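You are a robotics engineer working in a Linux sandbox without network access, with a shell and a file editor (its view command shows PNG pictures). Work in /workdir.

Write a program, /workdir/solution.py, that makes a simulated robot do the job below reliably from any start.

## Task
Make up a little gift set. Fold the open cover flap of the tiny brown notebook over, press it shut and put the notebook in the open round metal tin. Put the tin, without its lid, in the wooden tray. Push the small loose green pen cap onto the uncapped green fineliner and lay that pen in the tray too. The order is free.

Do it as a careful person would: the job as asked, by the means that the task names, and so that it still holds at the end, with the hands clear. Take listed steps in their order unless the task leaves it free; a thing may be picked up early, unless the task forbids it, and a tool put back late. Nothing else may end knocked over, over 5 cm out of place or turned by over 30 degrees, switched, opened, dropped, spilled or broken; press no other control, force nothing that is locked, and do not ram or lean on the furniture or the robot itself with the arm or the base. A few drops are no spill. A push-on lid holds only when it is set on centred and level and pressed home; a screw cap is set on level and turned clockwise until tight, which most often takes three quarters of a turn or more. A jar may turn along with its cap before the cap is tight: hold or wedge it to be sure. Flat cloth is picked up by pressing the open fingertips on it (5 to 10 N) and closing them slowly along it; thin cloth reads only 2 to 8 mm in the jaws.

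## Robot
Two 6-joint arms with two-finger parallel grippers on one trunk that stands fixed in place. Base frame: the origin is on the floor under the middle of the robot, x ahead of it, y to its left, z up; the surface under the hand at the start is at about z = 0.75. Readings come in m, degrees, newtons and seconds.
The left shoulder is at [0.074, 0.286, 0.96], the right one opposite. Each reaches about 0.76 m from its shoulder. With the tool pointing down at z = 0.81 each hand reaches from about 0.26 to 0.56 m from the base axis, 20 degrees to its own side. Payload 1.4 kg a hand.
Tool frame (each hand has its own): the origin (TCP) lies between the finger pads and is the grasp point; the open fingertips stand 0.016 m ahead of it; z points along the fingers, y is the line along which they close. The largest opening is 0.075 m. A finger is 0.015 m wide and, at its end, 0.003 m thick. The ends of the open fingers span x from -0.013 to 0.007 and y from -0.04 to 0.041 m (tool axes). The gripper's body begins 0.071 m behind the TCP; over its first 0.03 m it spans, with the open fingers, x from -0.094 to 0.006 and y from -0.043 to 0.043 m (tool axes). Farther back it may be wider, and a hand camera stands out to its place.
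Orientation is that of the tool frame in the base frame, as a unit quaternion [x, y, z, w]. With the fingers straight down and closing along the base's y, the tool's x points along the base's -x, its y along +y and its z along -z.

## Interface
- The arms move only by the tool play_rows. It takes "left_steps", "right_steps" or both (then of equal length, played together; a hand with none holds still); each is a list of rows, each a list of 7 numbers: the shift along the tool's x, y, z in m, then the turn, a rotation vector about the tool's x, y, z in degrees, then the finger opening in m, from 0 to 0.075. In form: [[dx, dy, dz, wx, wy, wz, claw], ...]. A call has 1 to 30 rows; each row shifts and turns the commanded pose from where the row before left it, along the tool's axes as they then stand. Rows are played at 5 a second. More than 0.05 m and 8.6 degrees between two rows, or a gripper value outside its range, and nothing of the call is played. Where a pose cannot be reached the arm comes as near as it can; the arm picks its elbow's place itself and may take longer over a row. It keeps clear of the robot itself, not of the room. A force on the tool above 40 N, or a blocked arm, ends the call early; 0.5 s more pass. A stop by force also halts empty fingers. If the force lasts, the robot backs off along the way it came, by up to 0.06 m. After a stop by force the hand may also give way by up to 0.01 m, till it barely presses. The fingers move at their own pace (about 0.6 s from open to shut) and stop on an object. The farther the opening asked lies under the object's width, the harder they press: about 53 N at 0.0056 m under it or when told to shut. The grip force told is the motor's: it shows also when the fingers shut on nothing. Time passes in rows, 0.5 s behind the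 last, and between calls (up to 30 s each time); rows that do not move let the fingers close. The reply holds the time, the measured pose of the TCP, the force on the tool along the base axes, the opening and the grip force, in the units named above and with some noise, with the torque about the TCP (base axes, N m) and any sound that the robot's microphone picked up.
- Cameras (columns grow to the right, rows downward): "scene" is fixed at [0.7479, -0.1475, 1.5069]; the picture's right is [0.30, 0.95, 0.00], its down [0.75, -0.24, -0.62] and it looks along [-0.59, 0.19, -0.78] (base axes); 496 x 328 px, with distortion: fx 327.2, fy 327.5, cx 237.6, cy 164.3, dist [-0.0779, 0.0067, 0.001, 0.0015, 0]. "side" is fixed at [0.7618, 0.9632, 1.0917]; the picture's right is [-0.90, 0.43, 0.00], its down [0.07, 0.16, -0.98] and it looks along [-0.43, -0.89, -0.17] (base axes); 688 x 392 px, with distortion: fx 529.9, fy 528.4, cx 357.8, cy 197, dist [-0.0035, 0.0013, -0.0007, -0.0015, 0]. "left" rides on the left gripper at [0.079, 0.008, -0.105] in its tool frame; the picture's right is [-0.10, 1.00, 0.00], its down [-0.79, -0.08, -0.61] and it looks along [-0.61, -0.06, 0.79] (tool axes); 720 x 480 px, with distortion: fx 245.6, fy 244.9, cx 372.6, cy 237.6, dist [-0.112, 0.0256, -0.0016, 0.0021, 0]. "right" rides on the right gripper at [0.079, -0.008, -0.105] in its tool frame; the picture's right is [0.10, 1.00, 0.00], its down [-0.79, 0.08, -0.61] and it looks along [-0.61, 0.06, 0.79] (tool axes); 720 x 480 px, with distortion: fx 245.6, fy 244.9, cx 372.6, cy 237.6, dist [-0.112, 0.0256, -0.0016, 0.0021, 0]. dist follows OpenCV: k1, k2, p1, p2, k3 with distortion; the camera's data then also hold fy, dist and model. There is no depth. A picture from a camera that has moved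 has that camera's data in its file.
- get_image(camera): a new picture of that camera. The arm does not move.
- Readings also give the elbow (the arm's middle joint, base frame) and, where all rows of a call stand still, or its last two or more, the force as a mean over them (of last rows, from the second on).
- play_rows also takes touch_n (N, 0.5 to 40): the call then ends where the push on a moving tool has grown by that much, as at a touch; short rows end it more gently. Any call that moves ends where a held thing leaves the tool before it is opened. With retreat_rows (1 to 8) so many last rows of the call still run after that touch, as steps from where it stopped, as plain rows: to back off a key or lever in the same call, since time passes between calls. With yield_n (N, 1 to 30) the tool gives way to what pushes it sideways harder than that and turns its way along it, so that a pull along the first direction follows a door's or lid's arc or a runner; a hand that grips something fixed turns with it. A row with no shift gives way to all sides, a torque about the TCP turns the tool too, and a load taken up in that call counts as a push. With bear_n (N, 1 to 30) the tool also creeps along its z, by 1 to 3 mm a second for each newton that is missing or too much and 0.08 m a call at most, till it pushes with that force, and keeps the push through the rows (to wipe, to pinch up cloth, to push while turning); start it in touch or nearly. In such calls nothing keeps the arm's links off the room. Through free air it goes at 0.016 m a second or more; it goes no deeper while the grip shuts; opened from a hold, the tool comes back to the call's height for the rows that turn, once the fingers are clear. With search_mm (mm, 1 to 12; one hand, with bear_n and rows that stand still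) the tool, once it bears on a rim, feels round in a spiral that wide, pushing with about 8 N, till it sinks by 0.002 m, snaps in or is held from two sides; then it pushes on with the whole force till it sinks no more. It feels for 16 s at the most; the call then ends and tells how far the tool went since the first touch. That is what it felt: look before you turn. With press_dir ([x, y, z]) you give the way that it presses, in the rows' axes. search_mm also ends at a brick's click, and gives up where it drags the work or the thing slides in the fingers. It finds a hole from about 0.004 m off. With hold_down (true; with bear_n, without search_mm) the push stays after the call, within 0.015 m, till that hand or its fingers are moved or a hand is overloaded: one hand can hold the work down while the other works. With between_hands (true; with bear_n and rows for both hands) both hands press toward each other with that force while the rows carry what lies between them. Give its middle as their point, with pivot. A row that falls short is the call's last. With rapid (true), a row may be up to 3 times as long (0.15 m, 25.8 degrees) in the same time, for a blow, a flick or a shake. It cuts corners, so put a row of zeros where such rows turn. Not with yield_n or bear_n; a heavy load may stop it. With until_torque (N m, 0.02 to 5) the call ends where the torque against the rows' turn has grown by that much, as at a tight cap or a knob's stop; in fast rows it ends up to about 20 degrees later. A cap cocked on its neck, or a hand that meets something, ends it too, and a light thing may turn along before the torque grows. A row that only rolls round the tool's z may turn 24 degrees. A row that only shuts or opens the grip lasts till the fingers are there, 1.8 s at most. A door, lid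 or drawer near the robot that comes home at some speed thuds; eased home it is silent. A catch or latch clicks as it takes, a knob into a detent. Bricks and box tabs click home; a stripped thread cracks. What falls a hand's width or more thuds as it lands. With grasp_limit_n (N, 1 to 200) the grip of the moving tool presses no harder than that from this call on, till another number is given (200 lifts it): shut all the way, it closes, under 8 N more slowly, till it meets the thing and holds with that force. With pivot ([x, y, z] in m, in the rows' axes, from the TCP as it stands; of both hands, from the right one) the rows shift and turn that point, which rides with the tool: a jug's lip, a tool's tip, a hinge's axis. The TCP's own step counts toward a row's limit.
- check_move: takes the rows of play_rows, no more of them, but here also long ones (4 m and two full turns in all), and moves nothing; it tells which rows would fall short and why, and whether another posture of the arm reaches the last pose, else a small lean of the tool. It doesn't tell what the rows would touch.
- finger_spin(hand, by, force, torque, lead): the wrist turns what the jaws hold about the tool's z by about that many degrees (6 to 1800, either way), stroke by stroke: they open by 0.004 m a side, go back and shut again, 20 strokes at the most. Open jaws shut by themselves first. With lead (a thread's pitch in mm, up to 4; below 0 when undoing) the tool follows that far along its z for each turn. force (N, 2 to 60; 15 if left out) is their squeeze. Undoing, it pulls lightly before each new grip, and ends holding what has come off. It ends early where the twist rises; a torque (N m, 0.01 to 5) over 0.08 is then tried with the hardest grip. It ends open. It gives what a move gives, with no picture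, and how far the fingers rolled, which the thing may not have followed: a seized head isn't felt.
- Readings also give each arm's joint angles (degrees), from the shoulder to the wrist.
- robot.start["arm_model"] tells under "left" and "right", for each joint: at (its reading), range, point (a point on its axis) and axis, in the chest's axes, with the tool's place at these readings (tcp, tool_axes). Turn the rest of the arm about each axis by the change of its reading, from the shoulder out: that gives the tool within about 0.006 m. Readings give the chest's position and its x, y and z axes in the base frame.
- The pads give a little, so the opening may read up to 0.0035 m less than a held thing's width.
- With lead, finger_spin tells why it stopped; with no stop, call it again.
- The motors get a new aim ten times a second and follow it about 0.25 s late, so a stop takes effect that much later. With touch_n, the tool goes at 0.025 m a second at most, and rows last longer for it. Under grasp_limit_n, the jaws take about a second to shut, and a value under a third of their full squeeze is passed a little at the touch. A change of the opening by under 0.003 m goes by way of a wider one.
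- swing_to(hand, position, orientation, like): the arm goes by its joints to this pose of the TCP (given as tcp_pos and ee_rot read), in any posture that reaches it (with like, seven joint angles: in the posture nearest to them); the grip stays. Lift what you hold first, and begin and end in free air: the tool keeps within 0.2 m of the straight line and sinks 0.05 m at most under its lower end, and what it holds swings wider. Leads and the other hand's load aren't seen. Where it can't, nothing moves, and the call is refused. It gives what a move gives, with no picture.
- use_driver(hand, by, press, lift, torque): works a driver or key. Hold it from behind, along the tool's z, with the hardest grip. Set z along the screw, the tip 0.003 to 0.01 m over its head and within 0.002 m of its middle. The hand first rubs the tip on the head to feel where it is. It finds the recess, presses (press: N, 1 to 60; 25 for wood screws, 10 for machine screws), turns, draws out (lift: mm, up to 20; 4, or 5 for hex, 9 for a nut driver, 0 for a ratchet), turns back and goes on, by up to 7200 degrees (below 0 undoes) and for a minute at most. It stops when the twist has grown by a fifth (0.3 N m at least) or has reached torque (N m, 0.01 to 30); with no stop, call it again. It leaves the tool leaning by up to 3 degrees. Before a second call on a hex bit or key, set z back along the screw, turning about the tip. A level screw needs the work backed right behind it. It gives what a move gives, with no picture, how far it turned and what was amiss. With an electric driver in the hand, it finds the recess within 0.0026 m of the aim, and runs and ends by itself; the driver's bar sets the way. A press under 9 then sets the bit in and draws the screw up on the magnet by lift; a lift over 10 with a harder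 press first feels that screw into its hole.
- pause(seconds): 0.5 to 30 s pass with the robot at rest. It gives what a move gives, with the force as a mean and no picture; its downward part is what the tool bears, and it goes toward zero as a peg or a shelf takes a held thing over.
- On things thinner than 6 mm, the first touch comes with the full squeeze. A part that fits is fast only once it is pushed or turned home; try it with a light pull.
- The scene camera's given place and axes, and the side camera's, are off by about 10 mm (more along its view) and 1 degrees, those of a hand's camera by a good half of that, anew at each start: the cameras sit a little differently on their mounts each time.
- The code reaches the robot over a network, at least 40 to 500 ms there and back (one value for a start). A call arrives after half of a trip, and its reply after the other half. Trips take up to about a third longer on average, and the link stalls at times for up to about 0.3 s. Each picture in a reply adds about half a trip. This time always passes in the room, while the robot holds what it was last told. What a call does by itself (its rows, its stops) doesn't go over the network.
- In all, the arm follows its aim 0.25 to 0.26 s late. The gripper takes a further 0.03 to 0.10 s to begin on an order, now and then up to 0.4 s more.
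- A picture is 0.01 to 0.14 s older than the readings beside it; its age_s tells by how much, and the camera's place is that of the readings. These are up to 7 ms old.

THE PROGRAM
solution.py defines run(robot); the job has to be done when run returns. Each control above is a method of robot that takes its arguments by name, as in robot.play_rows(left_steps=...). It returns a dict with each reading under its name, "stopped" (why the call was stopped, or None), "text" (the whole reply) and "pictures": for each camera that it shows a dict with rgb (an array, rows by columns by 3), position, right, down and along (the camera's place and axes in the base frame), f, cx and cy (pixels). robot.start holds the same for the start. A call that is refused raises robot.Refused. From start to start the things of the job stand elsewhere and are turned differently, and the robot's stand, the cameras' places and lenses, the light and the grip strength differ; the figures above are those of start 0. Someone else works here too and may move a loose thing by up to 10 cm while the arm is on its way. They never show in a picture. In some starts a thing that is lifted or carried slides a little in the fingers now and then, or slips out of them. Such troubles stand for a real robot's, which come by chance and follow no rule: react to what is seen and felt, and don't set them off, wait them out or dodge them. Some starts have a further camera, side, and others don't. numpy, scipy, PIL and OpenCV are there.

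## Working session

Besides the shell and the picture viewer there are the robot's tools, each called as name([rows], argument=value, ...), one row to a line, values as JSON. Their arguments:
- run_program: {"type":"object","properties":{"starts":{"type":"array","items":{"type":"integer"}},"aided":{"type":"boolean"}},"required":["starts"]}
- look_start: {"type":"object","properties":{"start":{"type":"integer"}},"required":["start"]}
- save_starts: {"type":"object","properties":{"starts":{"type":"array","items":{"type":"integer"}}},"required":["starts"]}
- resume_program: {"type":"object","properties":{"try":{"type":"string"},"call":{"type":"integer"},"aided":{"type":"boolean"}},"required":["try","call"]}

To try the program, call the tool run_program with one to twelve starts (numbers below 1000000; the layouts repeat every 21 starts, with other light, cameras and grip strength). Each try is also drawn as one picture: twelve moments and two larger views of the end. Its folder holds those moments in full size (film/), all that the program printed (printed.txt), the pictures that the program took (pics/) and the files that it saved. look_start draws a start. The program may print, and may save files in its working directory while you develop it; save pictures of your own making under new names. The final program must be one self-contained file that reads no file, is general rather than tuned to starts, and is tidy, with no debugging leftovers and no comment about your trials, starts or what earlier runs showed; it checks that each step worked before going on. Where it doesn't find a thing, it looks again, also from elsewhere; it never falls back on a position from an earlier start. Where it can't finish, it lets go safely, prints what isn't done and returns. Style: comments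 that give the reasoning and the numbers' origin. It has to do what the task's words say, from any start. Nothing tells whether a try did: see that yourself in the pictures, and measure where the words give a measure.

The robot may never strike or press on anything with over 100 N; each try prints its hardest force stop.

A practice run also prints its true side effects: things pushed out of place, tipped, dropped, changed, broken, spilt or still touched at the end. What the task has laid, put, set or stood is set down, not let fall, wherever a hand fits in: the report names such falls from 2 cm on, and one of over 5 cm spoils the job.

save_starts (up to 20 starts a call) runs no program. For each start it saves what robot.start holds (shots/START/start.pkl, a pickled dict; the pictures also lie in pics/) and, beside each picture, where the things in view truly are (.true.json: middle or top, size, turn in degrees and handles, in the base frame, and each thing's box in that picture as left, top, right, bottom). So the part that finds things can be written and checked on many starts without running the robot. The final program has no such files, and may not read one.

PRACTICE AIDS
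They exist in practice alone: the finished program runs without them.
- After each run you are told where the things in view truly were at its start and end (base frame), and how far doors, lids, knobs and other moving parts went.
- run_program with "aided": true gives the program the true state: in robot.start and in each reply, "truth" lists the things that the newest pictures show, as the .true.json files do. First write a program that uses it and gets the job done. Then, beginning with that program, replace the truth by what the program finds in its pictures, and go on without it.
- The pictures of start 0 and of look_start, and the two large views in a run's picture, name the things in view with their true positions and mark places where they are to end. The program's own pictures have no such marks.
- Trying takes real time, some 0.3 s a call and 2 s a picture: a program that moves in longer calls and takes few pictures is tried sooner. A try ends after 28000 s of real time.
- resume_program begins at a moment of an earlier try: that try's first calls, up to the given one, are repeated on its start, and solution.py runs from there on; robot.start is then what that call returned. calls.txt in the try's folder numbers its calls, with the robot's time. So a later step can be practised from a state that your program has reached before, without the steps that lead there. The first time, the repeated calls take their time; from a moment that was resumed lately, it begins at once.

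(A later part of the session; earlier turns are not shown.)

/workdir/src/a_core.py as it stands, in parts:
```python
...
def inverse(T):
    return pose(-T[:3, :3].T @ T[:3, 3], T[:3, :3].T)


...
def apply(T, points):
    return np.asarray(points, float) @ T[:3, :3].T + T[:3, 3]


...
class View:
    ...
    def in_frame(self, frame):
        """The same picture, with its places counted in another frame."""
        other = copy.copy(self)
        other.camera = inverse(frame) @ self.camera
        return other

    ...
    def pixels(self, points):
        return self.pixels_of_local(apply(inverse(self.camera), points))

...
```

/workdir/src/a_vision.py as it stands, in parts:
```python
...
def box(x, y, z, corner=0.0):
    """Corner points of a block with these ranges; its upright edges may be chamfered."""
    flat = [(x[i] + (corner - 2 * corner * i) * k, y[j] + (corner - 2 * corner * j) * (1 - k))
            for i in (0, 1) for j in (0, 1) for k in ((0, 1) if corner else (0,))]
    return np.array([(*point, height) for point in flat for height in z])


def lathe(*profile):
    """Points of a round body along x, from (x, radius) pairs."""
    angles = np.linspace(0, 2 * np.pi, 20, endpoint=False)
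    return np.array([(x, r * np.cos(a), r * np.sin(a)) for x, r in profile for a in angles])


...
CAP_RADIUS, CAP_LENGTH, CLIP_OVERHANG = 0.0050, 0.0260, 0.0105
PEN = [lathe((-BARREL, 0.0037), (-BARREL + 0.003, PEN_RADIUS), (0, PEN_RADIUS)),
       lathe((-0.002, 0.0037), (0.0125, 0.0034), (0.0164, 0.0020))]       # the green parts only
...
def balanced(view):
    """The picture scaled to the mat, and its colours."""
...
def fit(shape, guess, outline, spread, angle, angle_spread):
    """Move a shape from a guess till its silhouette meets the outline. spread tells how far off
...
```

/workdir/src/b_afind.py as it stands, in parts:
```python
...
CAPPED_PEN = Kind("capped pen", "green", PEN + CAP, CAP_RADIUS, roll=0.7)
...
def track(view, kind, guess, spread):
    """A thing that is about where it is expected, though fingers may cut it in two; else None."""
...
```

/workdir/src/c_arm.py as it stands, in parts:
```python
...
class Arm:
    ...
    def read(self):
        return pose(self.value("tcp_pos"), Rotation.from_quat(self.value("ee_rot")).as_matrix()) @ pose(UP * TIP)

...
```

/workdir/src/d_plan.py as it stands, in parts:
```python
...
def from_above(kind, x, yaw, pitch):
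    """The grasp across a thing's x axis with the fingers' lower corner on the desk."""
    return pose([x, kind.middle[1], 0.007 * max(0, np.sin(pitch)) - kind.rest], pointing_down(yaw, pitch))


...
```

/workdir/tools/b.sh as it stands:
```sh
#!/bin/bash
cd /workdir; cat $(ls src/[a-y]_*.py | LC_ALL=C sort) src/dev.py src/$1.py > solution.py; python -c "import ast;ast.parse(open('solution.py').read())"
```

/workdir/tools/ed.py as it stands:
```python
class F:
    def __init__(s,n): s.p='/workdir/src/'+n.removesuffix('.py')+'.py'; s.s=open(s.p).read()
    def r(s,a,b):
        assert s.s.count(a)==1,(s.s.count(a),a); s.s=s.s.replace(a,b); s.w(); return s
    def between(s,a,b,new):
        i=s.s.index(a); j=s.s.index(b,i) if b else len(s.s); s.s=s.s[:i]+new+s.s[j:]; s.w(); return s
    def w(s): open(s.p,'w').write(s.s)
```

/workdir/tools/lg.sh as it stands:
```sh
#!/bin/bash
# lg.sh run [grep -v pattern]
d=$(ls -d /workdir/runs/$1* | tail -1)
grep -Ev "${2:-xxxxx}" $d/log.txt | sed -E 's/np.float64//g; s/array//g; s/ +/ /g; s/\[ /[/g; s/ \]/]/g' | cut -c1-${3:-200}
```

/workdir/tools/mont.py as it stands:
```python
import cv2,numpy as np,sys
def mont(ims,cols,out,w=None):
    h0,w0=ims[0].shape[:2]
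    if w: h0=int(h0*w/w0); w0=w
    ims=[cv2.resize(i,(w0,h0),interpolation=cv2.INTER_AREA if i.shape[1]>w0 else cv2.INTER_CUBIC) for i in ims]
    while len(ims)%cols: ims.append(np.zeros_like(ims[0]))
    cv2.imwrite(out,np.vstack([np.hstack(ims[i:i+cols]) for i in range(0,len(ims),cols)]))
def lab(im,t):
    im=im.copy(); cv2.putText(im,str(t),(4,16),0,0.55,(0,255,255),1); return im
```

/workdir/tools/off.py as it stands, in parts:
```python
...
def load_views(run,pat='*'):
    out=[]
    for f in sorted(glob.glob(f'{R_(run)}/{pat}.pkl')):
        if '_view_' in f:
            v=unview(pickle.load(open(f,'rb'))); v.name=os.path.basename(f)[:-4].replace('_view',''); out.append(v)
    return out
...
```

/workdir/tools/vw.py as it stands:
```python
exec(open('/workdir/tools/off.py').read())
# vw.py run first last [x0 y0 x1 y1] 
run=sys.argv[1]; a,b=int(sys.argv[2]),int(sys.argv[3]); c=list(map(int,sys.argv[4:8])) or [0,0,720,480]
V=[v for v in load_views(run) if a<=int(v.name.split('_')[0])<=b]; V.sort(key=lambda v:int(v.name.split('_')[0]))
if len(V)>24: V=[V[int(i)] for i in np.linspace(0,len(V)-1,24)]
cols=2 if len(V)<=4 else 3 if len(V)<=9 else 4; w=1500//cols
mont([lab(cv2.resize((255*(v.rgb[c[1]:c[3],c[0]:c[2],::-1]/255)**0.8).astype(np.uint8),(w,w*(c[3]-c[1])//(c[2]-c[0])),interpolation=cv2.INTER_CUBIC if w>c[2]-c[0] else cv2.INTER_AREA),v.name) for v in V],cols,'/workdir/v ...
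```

View /workdir/v/a.png

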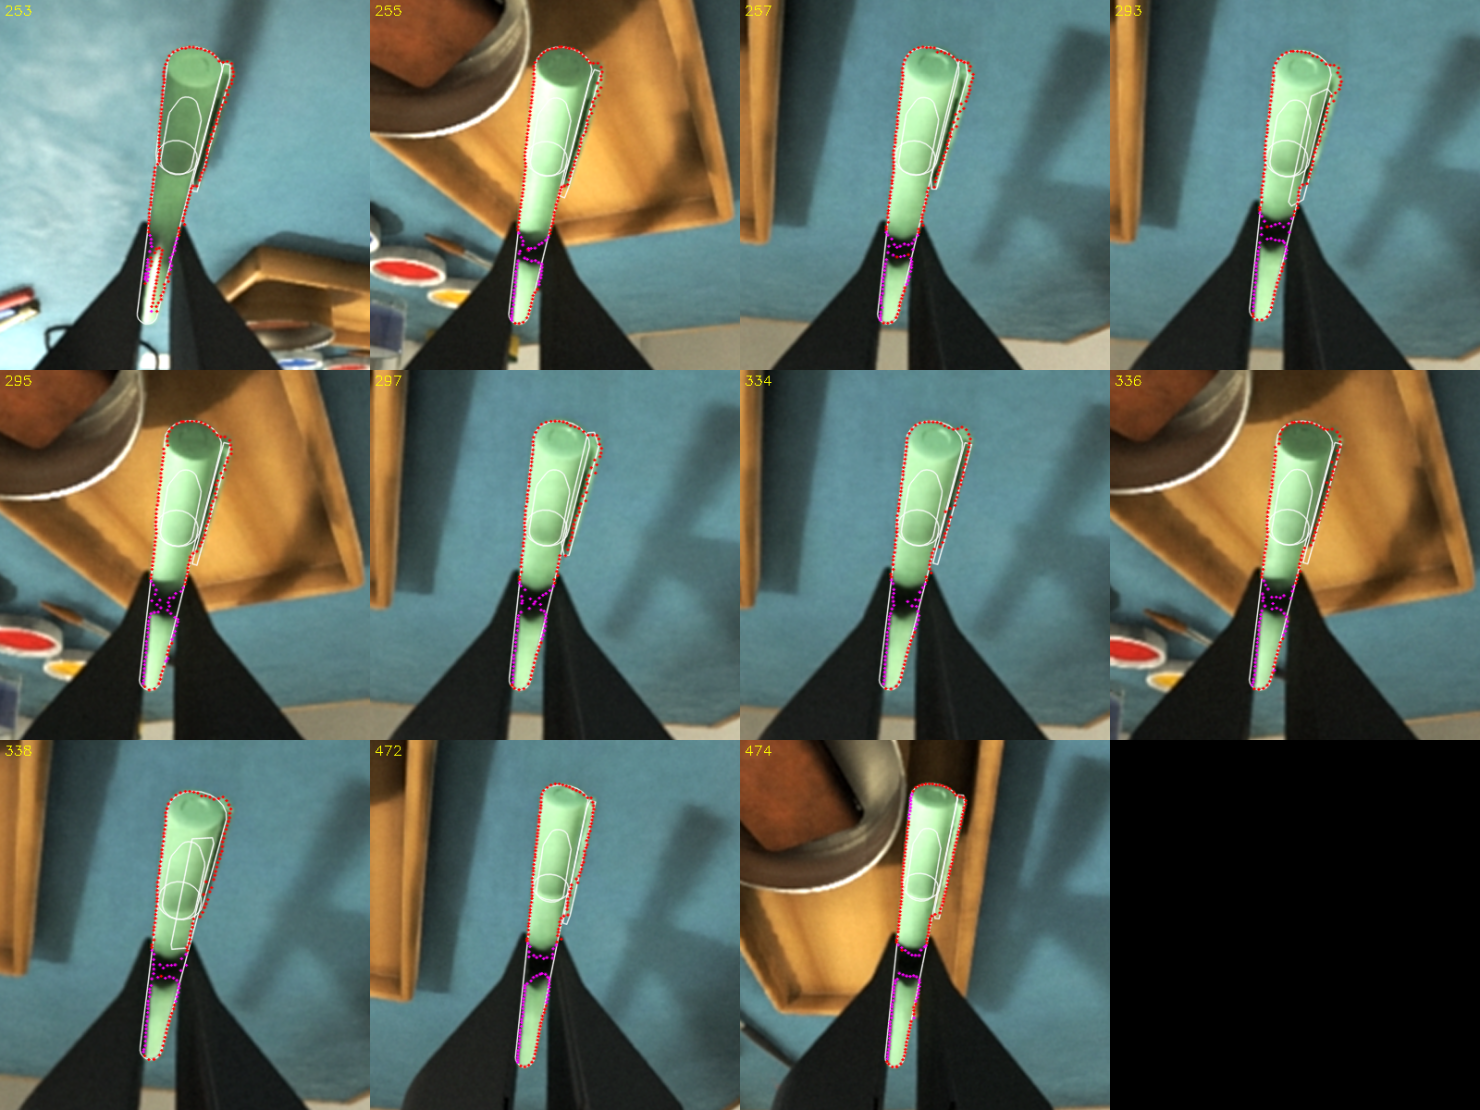

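```bash
cd /workdir && cat > /tmp/t.py <<'EOF'
exec(open('/workdir/tools/off.py').read())
V={int(v.name.split('_')[0]):v for v in load_views('026_start5')}
S=[]
for n,p in [(255,30),(257,30),(295,30),(297,30),(334,30),(336,30),(472,20),(474,20),(216,0)]:
    v=V[n]; G=from_above(CAPPED_PEN,-0.042,np.pi,np.radians(p)); w=v.in_frame(v.tool); S.append(track(w,CAPPED_PEN,inverse(G),[0.004,0.001,0.001,0.7,0.03,0.02]))
for r in (0.0048,0.005,0.0052):
  for top in (0.0064,0.007,0.0075,0.008):
    sh=PEN+[lathe((0,r),(CAP_LENGTH,r)),box((-CLIP_OVERHANG,CAP_LENGTH),(-0.0017,0.0017),(0.005,top))]
    print(r,top,np.round([fit(sh,s.pose,s.outline,[0.004,0.001,0.001,0.7,0.03,0.02],0,0)[2] for s in S]))
v=V[253]; val=balanced(v)[0]
p=v.pixels(apply(v.tool@inverse(from_above(CAPPED_PEN,-0.042,np.pi,np.radians(30))),np.array([[-0.08,0,0]])))[0].astype(int)
print(v.rgb[p[1],p[0]-9:p[0]+7].T); print(val[p[1],p[0]-9:p[0]+7].T.round(2))
EOF
python /tmp/t.py
```

```text
0.0048 0.0064 [22. 33. 15. 18. 14. 13. 15.  8. 25.]
0.0048 0.007 [23. 34. 22. 24. 25. 24. 12.  7. 23.]
0.0048 0.0075 [32. 39. 38. 22. 40. 40. 20. 16. 23.]
0.0048 0.008 [48. 46. 42. 24. 45. 43. 34. 38. 24.]
0.005 0.0064 [19. 32. 15. 19. 15. 14. 13.  7. 24.]
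0.005 0.007 [23. 34. 27. 26. 29. 30. 13.  7. 23.]
0.005 0.0075 [34. 39. 37. 22. 41. 39. 25. 17. 24.]
0.005 0.008 [51. 39. 40. 48. 41. 38. 39. 36. 24.]
0.0052 0.0064 [18. 32. 16. 22. 18. 15. 13.  7. 25.]
0.0052 0.007 [25. 35. 29. 21. 33. 31. 17. 10. 25.]
0.0052 0.0075 [38. 41. 37. 23. 40. 37. 33. 22. 26.]
0.0052 0.008 [55. 39. 36. 51. 35. 32. 44. 42. 26.]
[[ 25  27  25  20  26  79 154 197 218 202 169 149 137 126 116 110]
 [ 26  29  26  25  36  96 175 218 240 226 197 180 170 160 149 144]
 [ 24  26  23  18  23  75 144 184 205 190 157 138 126 117 113 118]]
[[0.2  0.22 0.2  0.16 0.21 0.65 1.26 1.61 1.79 1.65 1.38 1.22 1.12 1.03 0.95 0.9 ]
 [0.22 0.25 0.22 0.21 0.31 0.82 1.5  1.86 2.05 1.93 1.68 1.54 1.45 1.37 1.27 1.23]
 [0.23 0.25 0.22 0.18 0.22 0.73 1.4  1.79 2.   1.85 1.53 1.35 1.23 1.14 1.1  1.15]]
```

```bash
cd /workdir && cat > /tmp/p.py <<'EOF'
exec(open('/workdir/tools/ed.py').read())
f=F('a_vision.py')
f.between('''        self.hidden = view.covered | {''','''        corner = patch.min''','''        self.hidden = view.covered | (~(colours.mat | colours.wood) if colour == "wood" else
                                      colours.dark | colours.glare if colour == "green" else colours.dark)
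''')
f.r('''        self.dark = (np''','''        self.glare = (red > 1.2) & (blue > 1.2) & (blue < 1.05 * green) & ~self.green
        self.dark = (np''')
EOF
python /tmp/p.py; tools/b.sh e9; cat > tools/sum.sh <<'EOF'
#!/bin/bash
for d in /workdir/runs/$1_*; do echo "== $(basename $d): $(grep -E 'CHECKPOINT|TROUBLE|Error' $d/log.txt | grep -v 'POINT trouble' | sed -E 's/CHECKPOINT (\w+) call ([0-9]+).*/\1@\2/' | tr '\n' ' ')"; done
EOF
chmod +x tools/sum.sh
```

```text
(no output)
```

run_program(starts=[0,4,6,8,9,10], aided=true)

```text
start 0: the program ran to its end; ended at 917 s after 666 calls; force stops 0; side effects: none; picture: runs/027_start0/film.png
truly, at the start (base frame, m): tiny notebook cover middle [0.32, -0.163, 0.764], turned to 131.4 degrees (shut 0.0, open 180.0); tiny notebook middle [0.32, -0.134, 0.753], turned -90.0 degrees; round tin middle [0.214, -0.083, 0.764], turned -163.0 degrees; wooden display tray middle [0.486, 0.073, 0.759], turned 86.0 degrees; fineliner pen middle [0.219, 0.08, 0.755], turned -90.0 degrees; tiny notebook charm middle [0.351, -0.156, 0.755], turned to 0.0 degrees (shut -70.0, open 70.0); pen cap middle [0.291, 0.141, 0.756], turned -45.0 degrees; eighth tiny notebook leaf middle [0.32, -0.134, 0.756], turned to 0.0 degrees (shut 0.0, open 180.0); pen cap middle [0.525, -0.256, 0.756], turned -123.0 degrees; pen cap middle [0.528, -0.275, 0.756], turned -134.0 degrees; fineliner pen middle [0.534, -0.297, 0.755], turned 45.0 degrees; pen cap middle [0.533, -0.316, 0.756], turned -150.0 degrees; twelfth tiny sketchbook leaf middle [0.505, -0.387, 0.759], turned to 6.8 degrees (shut 0.0, open 180.0); eleventh tiny sketchbook leaf middle [0.504, -0.387, 0.758], turned to 4.7 degrees (shut 0.0,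 open 180.0); tiny sketchbook middle [0.505, -0.386, 0.753], turned -89.0 degrees; thirteenth tiny sketchbook leaf middle [0.505, -0.41, 0.769], turned to 111.0 degrees (shut 0.0, open 180.0)
truly, at the end (base frame, m): tiny notebook cover middle [0.303, -0.086, 0.759], turned to -0.0 degrees (shut 0.0, open 180.0); tiny notebook middle [0.303, -0.086, 0.755], turned -1.0 degrees; round tin middle [0.214, -0.083, 0.764], turned -163.0 degrees; wooden display tray middle [0.487, 0.073, 0.759], turned 86.0 degrees; fineliner pen middle [0.477, 0.069, 0.76], turned 157.0 degrees; thirteenth tiny sketchbook leaf middle [0.505, -0.41, 0.769], turned to 111.0 degrees (shut 0.0, open 180.0); fourteenth tiny sketchbook leaf middle [0.505, -0.412, 0.768], turned to 114.0 degrees (shut 0.0, open 180.0); tiny sketchbook cover middle [0.505, -0.415, 0.766], turned to 126.2 degrees (shut 0.0, open 180.0); twelfth tiny sketchbook leaf middle [0.505, -0.387, 0.759], turned to 6.8 degrees (shut 0.0, open 180.0); tiny sketchbook middle [0.505, -0.386, 0.753], turned -89.0 degrees; cobalt gel pen middle [0.529, -0.457, 0.757], turned 151.0 degrees; gel pen middle [0.532, -0.495, 0.757], turned 138.0 degrees; pen cap middle [0.533, -0.316, 0.756], turned -150.0 degrees; fineliner pen middle [0.534, -0.297, 0.755], turned 45.0 degrees; pen cap middle [0.528, -0.275, 0.756], turned -134.0 degrees; fineliner pen middle [0.559, -0.362, 0.755], turned -150.0 degrees
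truly, parts that move: tiny notebook cover turns from 0 (shut) to 180 (open) degrees: 131.4 at the start, -0 to 131.4 on the way, -0 at the end; tiny notebook charm turns from -70 (shut) to 70 (open) degrees: 0 at the start, -70 to 7.6 on the way, -66.2 at the end; eighth tiny notebook leaf turns from 0 (shut) to 180 (open) degrees: 0 at the start, 0 to 0 on the way, -0 at the end; twelfth tiny sketchbook leaf turns from 0 (shut) to 180 (open) degrees: 6.8 at the start, 6.8 to 6.8 on the way, 6.8 at the end; eleventh tiny sketchbook leaf turns from 0 (shut) to 180 (open) degrees: 4.7 at the start, 4.7 to 4.7 on the way, 4.7 at the end; thirteenth tiny sketchbook leaf turns from 0 (shut) to 180 (open) degrees: 111 at the start, 111 to 111 on the way, 111 at the end; fourteenth tiny sketchbook leaf turns from 0 (shut) to 180 (open) degrees: 114 at the start, 114 to 114 on the way, 114 at the end; tiny sketchbook cover turns from 0 (shut) to 180 (open) degrees: 126.2 at the start, 126.2 to 126.2 on the way, 126.2 at the end
Setback: the tin is not where it was.
Setback: the tin is not where it was.
Setback: the tin is not where it was.
Setback: the tin is not where it was.
Setback: the tin is not where it was.
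Setback: the tin is not where it was.
Setback: the tin is not where it was.
Setback: the tin is not where it was.
Setback: the tin is not where it was.
Setback: the tin is not where it was.
Not done: the shut notebook in the tin, in the tray; the tin is not where it was.
Done: the capped pen in the tray.

start 4: the program ran to its end; ended at 559 s after 332 calls; force stops 0; side effects: none; picture: runs/027_start4/film.png
truly, at the start (base frame, m): tiny notebook cover middle [0.37, -0.163, 0.764], turned to 131.4 degrees (shut 0.0, open 180.0); tiny notebook middle [0.37, -0.134, 0.753], turned -90.0 degrees; round tin middle [0.253, -0.094, 0.764], turned 134.0 degrees; wooden display tray middle [0.521, 0.119, 0.759], turned -86.0 degrees; fineliner pen middle [0.269, 0.08, 0.755], turned -90.0 degrees; pen cap middle [0.341, 0.141, 0.756], turned -45.0 degrees; eighth tiny notebook leaf middle [0.37, -0.134, 0.756], turned to 0.0 degrees (shut 0.0, open 180.0); tiny notebook charm middle [0.401, -0.156, 0.755], turned to 0.0 degrees (shut -70.0, open 70.0); pen cap middle [0.575, -0.256, 0.756], turned -123.0 degrees; pen cap middle [0.578, -0.275, 0.756], turned -134.0 degrees; fineliner pen middle [0.584, -0.297, 0.755], turned 45.0 degrees; pen cap middle [0.583, -0.316, 0.756], turned -150.0 degrees; twelfth tiny sketchbook leaf middle [0.555, -0.387, 0.759], turned to 6.8 degrees (shut 0.0, open 180.0); eleventh tiny sketchbook leaf middle [0.554, -0.387, 0.758], turned to 4.7 degrees (shut 0.0, open 180.0); tiny sketchbook middle [0.555, -0.386, 0.753], turned -89.0 degrees; thirteenth tiny sketchbook leaf middle [0.555, -0.41, 0.769], turned to 111.0 degrees (shut 0.0, open 180.0)
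truly, at the end (base frame, m): tiny notebook cover middle [0.532, 0.176, 0.766], turned to -0.0 degrees (shut 0.0, open 180.0); tiny notebook middle [0.532, 0.175, 0.762], turned 145.0 degrees; round tin middle [0.528, 0.176, 0.768], turned 75.0 degrees; wooden display tray middle [0.523, 0.121, 0.759], turned -86.0 degrees; fineliner pen middle [0.525, 0.098, 0.76], turned 36.0 degrees; thirteenth tiny sketchbook leaf middle [0.555, -0.41, 0.769], turned to 111.0 degrees (shut 0.0, open 180.0); fourteenth tiny sketchbook leaf middle [0.555, -0.412, 0.768], turned to 114.0 degrees (shut 0.0, open 180.0); tiny sketchbook cover middle [0.555, -0.415, 0.766], turned to 126.2 degrees (shut 0.0, open 180.0); twelfth tiny sketchbook leaf middle [0.555, -0.387, 0.759], turned to 6.8 degrees (shut 0.0, open 180.0); tiny sketchbook middle [0.555, -0.386, 0.753], turned -89.0 degrees; cobalt gel pen middle [0.579, -0.457, 0.757], turned 151.0 degrees; pen cap middle [0.583, -0.316, 0.756], turned -150.0 degrees; fineliner pen middle [0.584, -0.297, 0.755], turned 45.0 degrees; pen cap middle [0.578, -0.275, 0.756], turned -134.0 degrees; gel pen middle [0.582, -0.495, 0.757], turned 138.0 degrees; pen cap middle [0.575, -0.256, 0.756], turned -123.0 degrees
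truly, parts that move: tiny notebook cover turns from 0 (shut) to 180 (open) degrees: 131.4 at the start, -0 to 131.4 on the way, -0 at the end; eighth tiny notebook leaf turns from 0 (shut) to 180 (open) degrees: 0 at the start, 0 to 0 on the way, -0 at the end; tiny notebook charm turns from -70 (shut) to 70 (open) degrees: 0 at the start, -70 to 70 on the way, 62.3 at the end; twelfth tiny sketchbook leaf turns from 0 (shut) to 180 (open) degrees: 6.8 at the start, 6.8 to 6.8 on the way, 6.8 at the end; eleventh tiny sketchbook leaf turns from 0 (shut) to 180 (open) degrees: 4.7 at the start, 4.7 to 4.7 on the way, 4.7 at the end; thirteenth tiny sketchbook leaf turns from 0 (shut) to 180 (open) degrees: 111 at the start, 111 to 111 on the way, 111 at the end; tiny sketchbook cover turns from 0 (shut) to 180 (open) degrees: 126.2 at the start, 126.2 to 126.2 on the way, 126.2 at the end; tenth tiny sketchbook leaf turns from 0 (shut) to 180 (open) degrees: 3.2 at the start, 3.2 to 3.2 on the way, 3.2 at the end
Setback: the move ended early (right hand out of reach, approached as far as the arm can).
Done: the shut notebook in the tin, in the tray.
Done: the capped pen in the tray.

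start 6: the program ran to its end; ended at 37 s after 18 calls; force stops 1, the hardest at 40 N; side effects: none; picture: runs/027_start6/film.png
truly, at the start (base frame, m): tiny notebook cover middle [0.47, -0.213, 0.764], turned to 131.4 degrees (shut 0.0, open 180.0); tiny notebook middle [0.47, -0.184, 0.753], turned -90.0 degrees; round tin middle [0.357, -0.063, 0.764], turned 80.0 degrees; wooden display tray middle [0.517, -0.023, 0.759], turned -90.0 degrees; fineliner pen middle [0.369, 0.03, 0.755], turned -90.0 degrees; pen cap middle [0.441, 0.091, 0.756], turned -45.0 degrees; eighth tiny notebook leaf middle [0.47, -0.184, 0.756], turned to 0.0 degrees (shut 0.0, open 180.0)
truly, at the end (base frame, m): tiny notebook cover middle [0.47, -0.213, 0.764], turned to 131.4 degrees (shut 0.0, open 180.0); tiny notebook middle [0.47, -0.184, 0.753], turned -90.0 degrees; round tin middle [0.357, -0.063, 0.764], turned 80.0 degrees; wooden display tray middle [0.596, 0.005, 0.759], turned -89.0 degrees; fineliner pen middle [0.369, 0.03, 0.755], turned -90.0 degrees; pen cap middle [0.441, 0.091, 0.756], turned -45.0 degrees; eighth tiny notebook leaf middle [0.47, -0.184, 0.756], turned to 0.0 degrees (shut 0.0, open 180.0); art brush middle [0.73, 0.1, 0.755], turned -90.0 degrees; paint dish middle [0.765, -0.05, 0.757], turned -90.0 degrees; paint dish middle [0.777, 0.012, 0.757], turned -90.0 degrees; paint dish middle [0.789, 0.074, 0.757], turned -90.0 degrees; pen cap middle [0.675, -0.306, 0.756], turned -123.0 degrees; pen cap middle [0.678, -0.325, 0.756], turned -134.0 degrees; thirteenth tiny sketchbook leaf middle [0.655, -0.46, 0.769], turned to 111.0 degrees (shut 0.0, open 180.0); twelfth tiny sketchbook leaf middle [0.655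, -0.437, 0.759], turned to 6.8 degrees (shut 0.0, open 180.0); fineliner pen middle [0.684, -0.347, 0.755], turned 45.0 degrees
truly, parts that move: tiny notebook cover turns from 0 (shut) to 180 (open) degrees: 131.4 at the start, 131.4 to 131.4 on the way, 131.4 at the end; eighth tiny notebook leaf turns from 0 (shut) to 180 (open) degrees: 0 at the start, 0 to 0 on the way, 0 at the end; thirteenth tiny sketchbook leaf turns from 0 (shut) to 180 (open) degrees: 111 at the start, 111 to 111 on the way, 111 at the end; twelfth tiny sketchbook leaf turns from 0 (shut) to 180 (open) degrees: 6.8 at the start, 6.8 to 6.8 on the way, 6.8 at the end; eleventh tiny sketchbook leaf turns from 0 (shut) to 180 (open) degrees: 4.7 at the start, 4.7 to 4.7 on the way, 4.7 at the end; tiny sketchbook cover turns from 0 (shut) to 180 (open) degrees: 126.2 at the start, 126.2 to 126.2 on the way, 126.2 at the end; tiny notebook charm turns from -70 (shut) to 70 (open) degrees: 0 at the start, 0 to 0 on the way, 0 at the end; tenth tiny sketchbook leaf turns from 0 (shut) to 180 (open) degrees: 3.2 at the start, 3.2 to 3.2 on the way, 3.2 at the end

start 8: the program ran to its end; ended at 611 s after 405 calls; force stops 0; side effects: none; picture: runs/027_start8/film.png
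truly, at the start (base frame, m): tiny notebook cover middle [0.37, -0.063, 0.764], turned to 131.4 degrees (shut 0.0, open 180.0); tiny notebook middle [0.37, -0.034, 0.753], turned -90.0 degrees; round tin middle [0.464, -0.005, 0.764], turned 114.0 degrees; wooden display tray middle [0.522, 0.211, 0.759], turned 81.0 degrees; fineliner pen middle [0.269, 0.18, 0.755], turned -90.0 degrees; pen cap middle [0.341, 0.241, 0.756], turned -45.0 degrees; eighth tiny notebook leaf middle [0.37, -0.034, 0.756], turned to 0.0 degrees (shut 0.0, open 180.0); tiny notebook charm middle [0.401, -0.056, 0.755], turned to 0.0 degrees (shut -70.0, open 70.0); pen cap middle [0.575, -0.156, 0.756], turned -123.0 degrees; pen cap middle [0.578, -0.175, 0.756], turned -134.0 degrees; fineliner pen middle [0.584, -0.197, 0.755], turned 45.0 degrees; pen cap middle [0.583, -0.216, 0.756], turned -150.0 degrees; twelfth tiny sketchbook leaf middle [0.555, -0.287, 0.759], turned to 6.8 degrees (shut 0.0, open 180.0); art brush middle [0.63, 0.25, 0.755], turned -90.0 degrees; tiny sketchbook middle [0.555, -0.286, 0.753], turned -89.0 degrees; thirteenth tiny sketchbook leaf middle [0.555, -0.31, 0.769], turned to 111.0 degrees (shut 0.0, open 180.0)
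truly, at the end (base frame, m): tiny notebook cover middle [0.525, 0.147, 0.768], turned to -0.0 degrees (shut 0.0, open 180.0); tiny notebook middle [0.524, 0.147, 0.764], turned 97.0 degrees; round tin middle [0.524, 0.155, 0.768], turned -172.0 degrees; wooden display tray middle [0.524, 0.209, 0.759], turned 82.0 degrees; fineliner pen middle [0.524, 0.234, 0.76], turned -36.0 degrees; thirteenth tiny sketchbook leaf middle [0.555, -0.31, 0.769], turned to 111.0 degrees (shut 0.0, open 180.0); fourteenth tiny sketchbook leaf middle [0.555, -0.312, 0.768], turned to 114.0 degrees (shut 0.0, open 180.0); tiny sketchbook cover middle [0.555, -0.315, 0.766], turned to 126.2 degrees (shut 0.0, open 180.0); twelfth tiny sketchbook leaf middle [0.555, -0.287, 0.759], turned to 6.8 degrees (shut 0.0, open 180.0); gel pen middle [0.582, -0.395, 0.757], turned 138.0 degrees; cobalt gel pen middle [0.579, -0.357, 0.757], turned 151.0 degrees; tiny sketchbook middle [0.555, -0.286, 0.753], turned -89.0 degrees; pen cap middle [0.49, 0.189, 0.76], turned -36.0 degrees; drawing card middle [0.515, -0.6, 0.75], turned -86.0 degrees; light gel pen middle [0.607, -0.419, 0.756], turned -47.0 degrees; tiny notebook charm middle [0.494, 0.164, 0.764], turned to -64.3 degrees (shut -70.0, open 70.0)
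truly, parts that move: tiny notebook cover turns from 0 (shut) to 180 (open) degrees: 131.4 at the start, -0 to 131.4 on the way, -0 at the end; eighth tiny notebook leaf turns from 0 (shut) to 180 (open) degrees: 0 at the start, 0 to 0 on the way, -0 at the end; tiny notebook charm turns from -70 (shut) to 70 (open) degrees: 0 at the start, -70 to 0.9 on the way, -64.3 at the end; twelfth tiny sketchbook leaf turns from 0 (shut) to 180 (open) degrees: 6.8 at the start, 6.8 to 6.8 on the way, 6.8 at the end; thirteenth tiny sketchbook leaf turns from 0 (shut) to 180 (open) degrees: 111 at the start, 111 to 111 on the way, 111 at the end; tiny sketchbook cover turns from 0 (shut) to 180 (open) degrees: 126.2 at the start, 126.2 to 126.2 on the way, 126.2 at the end; coral pen button slides from 0 (shut) to 6 (open) mm: -0 at the start, -0 to -0 on the way, -0 at the end; eleventh tiny sketchbook leaf turns from 0 (shut) to 180 (open) degrees: 4.7 at the start, 4.7 to 4.7 on the way, 4.7 at the end
Setback: the shut notebook was not seen twice in one place.
Setback: the shut notebook was not seen twice in one place.
Done: the shut notebook in the tin, in the tray.
Done: the capped pen in the tray.

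start 9: the program ran to its end; ended at 437 s after 292 calls; force stops 0; side effects: none; picture: runs/027_start9/film.png
truly, at the start (base frame, m): tiny notebook cover middle [0.42, -0.213, 0.764], turned to 131.4 degrees (shut 0.0, open 180.0); tiny notebook middle [0.42, -0.184, 0.753], turned -90.0 degrees; round tin middle [0.323, -0.122, 0.764], turned -133.0 degrees; wooden display tray middle [0.511, 0.078, 0.759], turned 90.0 degrees; fineliner pen middle [0.319, 0.03, 0.755], turned -90.0 degrees; eighth tiny notebook leaf middle [0.42, -0.184, 0.756], turned to 0.0 degrees (shut 0.0, open 180.0); tiny notebook charm middle [0.451, -0.206, 0.755], turned to 0.0 degrees (shut -70.0, open 70.0); pen cap middle [0.391, 0.091, 0.756], turned -45.0 degrees; pen cap middle [0.625, -0.306, 0.756], turned -123.0 degrees; pen cap middle [0.628, -0.325, 0.756], turned -134.0 degrees; fineliner pen middle [0.634, -0.347, 0.755], turned 45.0 degrees; pen cap middle [0.633, -0.366, 0.756], turned -150.0 degrees; twelfth tiny sketchbook leaf middle [0.605, -0.437, 0.759], turned to 6.8 degrees (shut 0.0, open 180.0); tiny sketchbook middle [0.605, -0.436, 0.753], turned -89.0 degrees; thirteenth tiny sketchbook leaf middle [0.605, -0.46, 0.769], turned to 111.0 degrees (shut 0.0, open 180.0); tiny sketchbook cover middle [0.605, -0.465, 0.766], turned to 126.2 degrees (shut 0.0, open 180.0)
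truly, at the end (base frame, m): tiny notebook cover middle [0.517, 0.017, 0.768], turned to -0.0 degrees (shut 0.0, open 180.0); tiny notebook middle [0.517, 0.018, 0.764], turned 6.0 degrees; round tin middle [0.521, 0.021, 0.768], turned -50.0 degrees; wooden display tray middle [0.511, 0.077, 0.759], turned 90.0 degrees; fineliner pen middle [0.516, 0.098, 0.76], turned -31.0 degrees; thirteenth tiny sketchbook leaf middle [0.605, -0.46, 0.769], turned to 111.0 degrees (shut 0.0, open 180.0); twelfth tiny sketchbook leaf middle [0.605, -0.437, 0.759], turned to 6.8 degrees (shut 0.0, open 180.0); eleventh tiny sketchbook leaf middle [0.604, -0.437, 0.758], turned to 4.7 degrees (shut 0.0, open 180.0); tiny sketchbook cover middle [0.605, -0.465, 0.766], turned to 126.2 degrees (shut 0.0, open 180.0); tenth tiny sketchbook leaf middle [0.605, -0.437, 0.757], turned to 3.2 degrees (shut 0.0, open 180.0); ninth tiny sketchbook leaf middle [0.605, -0.437, 0.757], turned to 2.2 degrees (shut 0.0, open 180.0); eighth tiny sketchbook leaf middle [0.604, -0.437, 0.756], turned to 1.2 degrees (shut 0.0, open 180.0); seventh tiny sketchbook leaf middle [0.605, -0.437, 0.755], turned to 0.7 degrees (shut 0.0, open 180.0); sixth tiny sketchbook leaf middle [0.604, -0.436, 0.755], turned to 0.2 degrees (shut 0.0, open 180.0); tiny sketchbook middle [0.605, -0.436, 0.753], turned -89.0 degrees; pen cap middle [0.633, -0.366, 0.756], turned -150.0 degrees
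truly, parts that move: tiny notebook cover turns from 0 (shut) to 180 (open) degrees: 131.4 at the start, -0 to 131.4 on the way, -0 at the end; eighth tiny notebook leaf turns from 0 (shut) to 180 (open) degrees: 0 at the start, 0 to 0 on the way, -0 at the end; tiny notebook charm turns from -70 (shut) to 70 (open) degrees: 0 at the start, -70 to 1.1 on the way, -46.6 at the end; twelfth tiny sketchbook leaf turns from 0 (shut) to 180 (open) degrees: 6.8 at the start, 6.8 to 6.8 on the way, 6.8 at the end; thirteenth tiny sketchbook leaf turns from 0 (shut) to 180 (open) degrees: 111 at the start, 111 to 111 on the way, 111 at the end; tiny sketchbook cover turns from 0 (shut) to 180 (open) degrees: 126.2 at the start, 126.2 to 126.2 on the way, 126.2 at the end; eleventh tiny sketchbook leaf turns from 0 (shut) to 180 (open) degrees: 4.7 at the start, 4.7 to 4.7 on the way, 4.7 at the end; tenth tiny sketchbook leaf turns from 0 (shut) to 180 (open) degrees: 3.2 at the start, 3.2 to 3.2 on the way, 3.2 at the end
Done: the shut notebook in the tin, in the tray.
Done: the capped pen in the tray.

start 10: the program ran to its end; ended at 2572 s after 1502 calls; force stops 0; side effects: none; picture: runs/027_start10/film.png
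truly, at the start (base frame, m): tiny notebook cover middle [0.32, -0.213, 0.764], turned to 131.4 degrees (shut 0.0, open 180.0); tiny notebook middle [0.32, -0.184, 0.753], turned -90.0 degrees; round tin middle [0.411, -0.172, 0.764], turned -23.0 degrees; wooden display tray middle [0.427, 0.029, 0.759], turned -105.0 degrees; fineliner pen middle [0.219, 0.03, 0.755], turned -90.0 degrees; pen cap middle [0.291, 0.091, 0.756], turned -45.0 degrees; tiny notebook charm middle [0.351, -0.206, 0.755], turned to 0.0 degrees (shut -70.0, open 70.0); eighth tiny notebook leaf middle [0.32, -0.184, 0.756], turned to 0.0 degrees (shut 0.0, open 180.0); pen cap middle [0.525, -0.306, 0.756], turned -123.0 degrees; pen cap middle [0.528, -0.325, 0.756], turned -134.0 degrees; fineliner pen middle [0.534, -0.347, 0.755], turned 45.0 degrees; pen cap middle [0.533, -0.366, 0.756], turned -150.0 degrees; twelfth tiny sketchbook leaf middle [0.505, -0.437, 0.759], turned to 6.8 degrees (shut 0.0, open 180.0); eleventh tiny sketchbook leaf middle [0.504, -0.437, 0.758], turned to 4.7 degrees (shut 0.0, open 180.0); thirteenth tiny sketchbook leaf middle [0.505, -0.46, 0.769], turned to 111.0 degrees (shut 0.0, open 180.0); tiny sketchbook middle [0.505, -0.436, 0.753], turned -89.0 degrees
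truly, at the end (base frame, m): tiny notebook cover middle [0.425, -0.025, 0.768], turned to -0.0 degrees (shut 0.0, open 180.0); tiny notebook middle [0.425, -0.026, 0.764], turned -151.0 degrees; round tin middle [0.422, -0.03, 0.768], turned -85.0 degrees; wooden display tray middle [0.427, 0.025, 0.759], turned -105.0 degrees; fineliner pen middle [0.425, -0.234, 0.755], turned -90.0 degrees; thirteenth tiny sketchbook leaf middle [0.505, -0.46, 0.769], turned to 111.0 degrees (shut 0.0, open 180.0); fourteenth tiny sketchbook leaf middle [0.505, -0.462, 0.768], turned to 114.0 degrees (shut 0.0, open 180.0); twelfth tiny sketchbook leaf middle [0.505, -0.437, 0.759], turned to 6.8 degrees (shut 0.0, open 180.0); eleventh tiny sketchbook leaf middle [0.504, -0.437, 0.758], turned to 4.7 degrees (shut 0.0, open 180.0); tiny sketchbook cover middle [0.505, -0.465, 0.766], turned to 126.2 degrees (shut 0.0, open 180.0); tenth tiny sketchbook leaf middle [0.505, -0.437, 0.757], turned to 3.2 degrees (shut 0.0, open 180.0); eighth tiny sketchbook leaf middle [0.504, -0.437, 0.756], turned to 1.2 degrees (shut 0.0, open 180.0); tiny sketchbook middle [0.505, -0.436, 0.753], turned -89.0 degrees; pen cap middle [0.533, -0.366, 0.756], turned -150.0 degrees; fineliner pen middle [0.534, -0.347, 0.755], turned 45.0 degrees; pen cap middle [0.528, -0.325, 0.756], turned -134.0 degrees
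truly, parts that move: tiny notebook cover turns from 0 (shut) to 180 (open) degrees: 131.4 at the start, -0 to 131.4 on the way, -0 at the end; tiny notebook charm turns from -70 (shut) to 70 (open) degrees: 0 at the start, -70 to 1.4 on the way, -56 at the end; eighth tiny notebook leaf turns from 0 (shut) to 180 (open) degrees: 0 at the start, 0 to 0.4 on the way, -0 at the end; twelfth tiny sketchbook leaf turns from 0 (shut) to 180 (open) degrees: 6.8 at the start, 6.8 to 6.8 on the way, 6.8 at the end; eleventh tiny sketchbook leaf turns from 0 (shut) to 180 (open) degrees: 4.7 at the start, 4.7 to 4.7 on the way, 4.7 at the end; thirteenth tiny sketchbook leaf turns from 0 (shut) to 180 (open) degrees: 111 at the start, 111 to 111 on the way, 111 at the end; tiny sketchbook cover turns from 0 (shut) to 180 (open) degrees: 126.2 at the start, 126.2 to 126.2 on the way, 126.2 at the end; seventh tiny notebook leaf turns from 0 (shut) to 180 (open) degrees: 0 at the start, 0 to 0 on the way, 0 at the end
Setback: the cap is not to be seen in the left hand.
Setback: the pen was not seen twice in one place.
Setback: the pen is nowhere to be seen.
Setback: the pen is nowhere to be seen.
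Setback: the pen is nowhere to be seen.
Setback: the move ended early (left hand out of reach, approached as far as the arm can).
Setback: the pen is nowhere to be seen.
Setback: the pen is nowhere to be seen.
Setback: the pen is nowhere to be seen.
Setback: the pen is nowhere to be seen.
Done: the shut notebook in the tin, in the tray.
Not done: the capped pen in the tray; the pen is nowhere to be seen.
```

```bash
cd /workdir; tools/sum.sh 027
```

```text
== 027_start0: calib@43 fold@66 TROUBLE the tin is not where it was TROUBLE the tin is not where it was TROUBLE the tin is not where it was TROUBLE the tin is not where it was TROUBLE the tin is not where it was TROUBLE the tin is not where it was TROUBLE the tin is not where it was lined@449 cap@499 pen@539 TROUBLE the tin is not where it was TROUBLE the tin is not where it was TROUBLE the tin is not where it was 
== 027_start10: calib@43 fold@64 notebook@102 tin@135 TROUBLE the cap is not to be seen in the left hand TROUBLE the pen was not seen twice in one place TROUBLE the pen is nowhere to be seen TROUBLE the pen is nowhere to be seen TROUBLE the pen is nowhere to be seen TROUBLE the move ended early (left hand out of reach, approached as far as the arm can) TROUBLE the pen is nowhere to be seen TROUBLE the pen is nowhere to be seen TROUBLE the pen is nowhere to be seen TROUBLE the pen is nowhere to be seen 
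== 027_start4: calib@43 fold@64 TROUBLE the move ended early (right hand out of reach, approached as far as the arm can) notebook@137 tin@172 lined@247 cap@290 pen@331 
== 027_start6: 
== 027_start8: calib@43 fold@64 notebook@101 tin@143 lined@223 cap@280 pen@320 TROUBLE the shut notebook was not seen twice in one place TROUBLE the shut notebook was not seen twice in one place 
== 027_start9: calib@43 fold@64 notebook@95 tin@134 lined@184 cap@236 pen@275 
```

```bash
cd /workdir && cut -c1-400 runs/027_start6/log.txt | head; tail -5 runs/027_start6/calls.txt | cut -c1-400; python - <<'EOF'
import re,glob
print(open('/workdir/runs/027_start6/printed.txt').read()[:500])
EOF
```

```text
   call 18 play_rows t 36.5 {'stopped': 'stopped in row 2 (left hand): the force on the tool passed its limit at 40 N (the readings are from after the stop); the commanded pose is now the measured one', 'stops so far': '1, the hardest at 40 N', 'stopped in row 2 (left hand)': 'the force on the tool passed its limit at 40 N (the readings are from after the stop); the commanded pose is now the measu
Traceback (most recent call last):
  File "solution.py", line 1921, in run
    views=survey(rig); DEV_save('survey',[_plain(v) for v in views])
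  File "solution.py", line 999, in survey
    arm.move(goal, rest=1)
    ~~~~~~~~^^^^^^^^^^^^^^
  File "solution.py", line 861, in move
    return self.play(self.path(goal, speed), rest, **options)
           ~~~~~~~~~^^^^^^^^^^^^^^^^^^^^^^^^^^^^^^^^^^^^^^^^^
14 30.8 s play_rows
15 31.2 s get_image
16 34.7 s play_rows
17 35.1 s get_image
18 36.5 s play_rows
```

View /workdir/runs/027_start6/film.png

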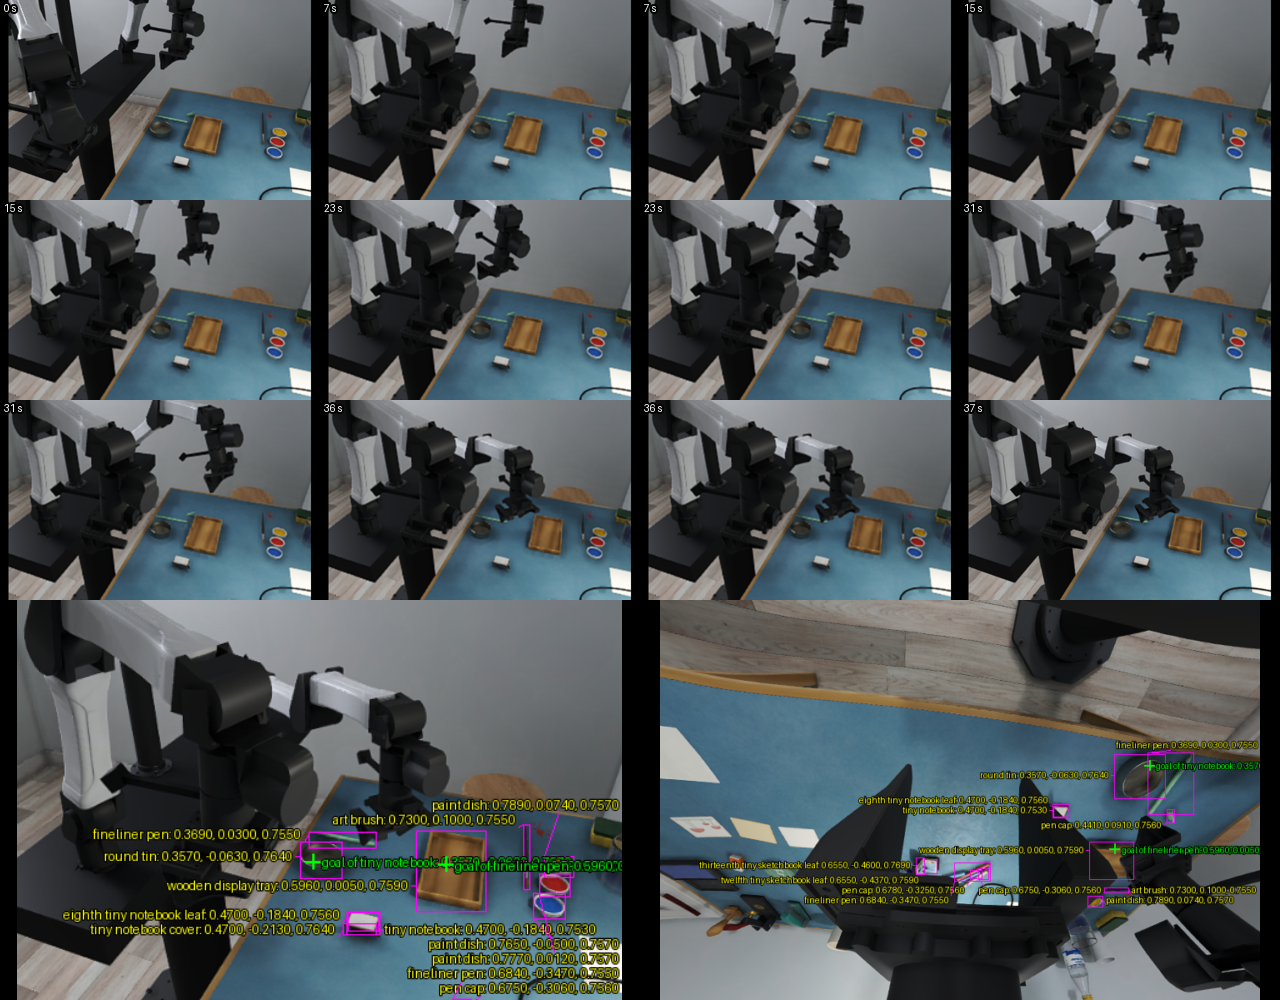

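```bash
cd /workdir && tools/lg.sh 027_start0 'lower|nudge|slide|push| way |  fit' 150 | awk '/CHECKPOINT fold/{f=1} f' | head -20; echo; tools/lg.sh 027_start4 'lower|nudge|slide|push| way |  fit' 420 | awk '/CHECKPOINT fold/{f=1} f' | head -19 | tail -11;  python tools/vw.py 027_start0 66 82
```

```text
CHECKPOINT fold call 66 t 137.6
 spot[66] tin NOT SEEN
 spot[68] tin [213.1 -79.9 764.9] yaw 0.0 sc 0.84 1.00 moved [1.5 2.4 1.4]
 spot[70] shut notebook [318.6 -126.5 755.1] yaw 0.7 sc 0.96 0.99 moved [-0.2 -0.7 1.7]
 inside shut notebook 110.0
detour shut notebook 12.089101991134989 11.18162150067141
take shut notebook right cost 12.09 at [-4.8 0. 0.] pitch -10.0
 spot[72] shut notebook [318.5 -126.3 755.1] yaw 0.6 sc 0.95 0.99 moved [-0.1 0.2 1.7]
 spot[74] shut notebook [317.9 -126.1 755.9] yaw 0.6 sc 0.97 0.95 moved [-0.6 0.2 2.5]
[82 155.2] gripped right p [313.5 -126.1 753.9] err [0.4 -0. 3.9] [-0.1 0.2 0.1] lag [1.8 2. 9.4] F [-1.5 -0.9 5.] w 36.9 10.2
 TRUE notebook [321 -130 794] y-91.0 t0 f0.791 cover -0.0 charm -70.0
 slid [0.3 0. 0.3] [-0.2 1.9 1.] 0.96
put shut notebook cost 12.4 [210.9 -77.2 754.] -15.0 roll 0.0
 TRUE notebook [215 -80 794] y-106.0 t2 f0.791 cover 0.0 charm -70.0
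 slid [-0.3 0.1 0.1] [-0.1 4.3 0.1] 0.88
 spot[86] tin NOT SEEN
TROUBLE the tin is not where it was
CHECKPOINT trouble86 call 86 t 159.4
put shut notebook cost 0.89 [300. -80. 750.] 90.0 roll 0.0
 TRUE notebook [302 -80 794] y-1.0 t6 f0.789 cover -0.0 charm -70.0

[80 171.1] gripped right p [361.5 -142.1 750.8] err [1.2 1.1 0.8] [0.3 -0.2 -0.1] lag [2.9 2.3 7.3] F [0.6 0. 3.8] w 37.2 6.8
 TRUE notebook [370 -132 796] y-90.0 t0 f0.793 cover -0.0 charm -70.0
 slid [0.7 -0.4 -1.9] [0. 2.5 0.2] 0.94
put shut notebook cost 5.68 [247.9 -97.6 754.] -45.0 roll 0.0
 TRUE notebook [256 -93 794] y-134.0 t3 f0.791 cover -0.0 charm -70.0
 slid [2.2 -0.3 -0.9] [0. 7.5 0.6] 0.81
 spot[84] tin [248.9 -100.9 766.7] yaw 0.0 sc 0.80 0.60 moved [0.4 0.1 3.2]
 call 86 play_rows t 181.4 {'right hand out of reach, approached as far as the arm can': "row 4 (row 4: the arm would meet the robot's body; short by 0.003 m and 0.0 degrees)"}
TROUBLE the move ended early (right hand out of reach, approached as far as the arm can)
CHECKPOINT trouble86 call 86 t 181.4
put shut notebook cost 0.81 [320. -140. 750.] 60.0 roll 0.0
```

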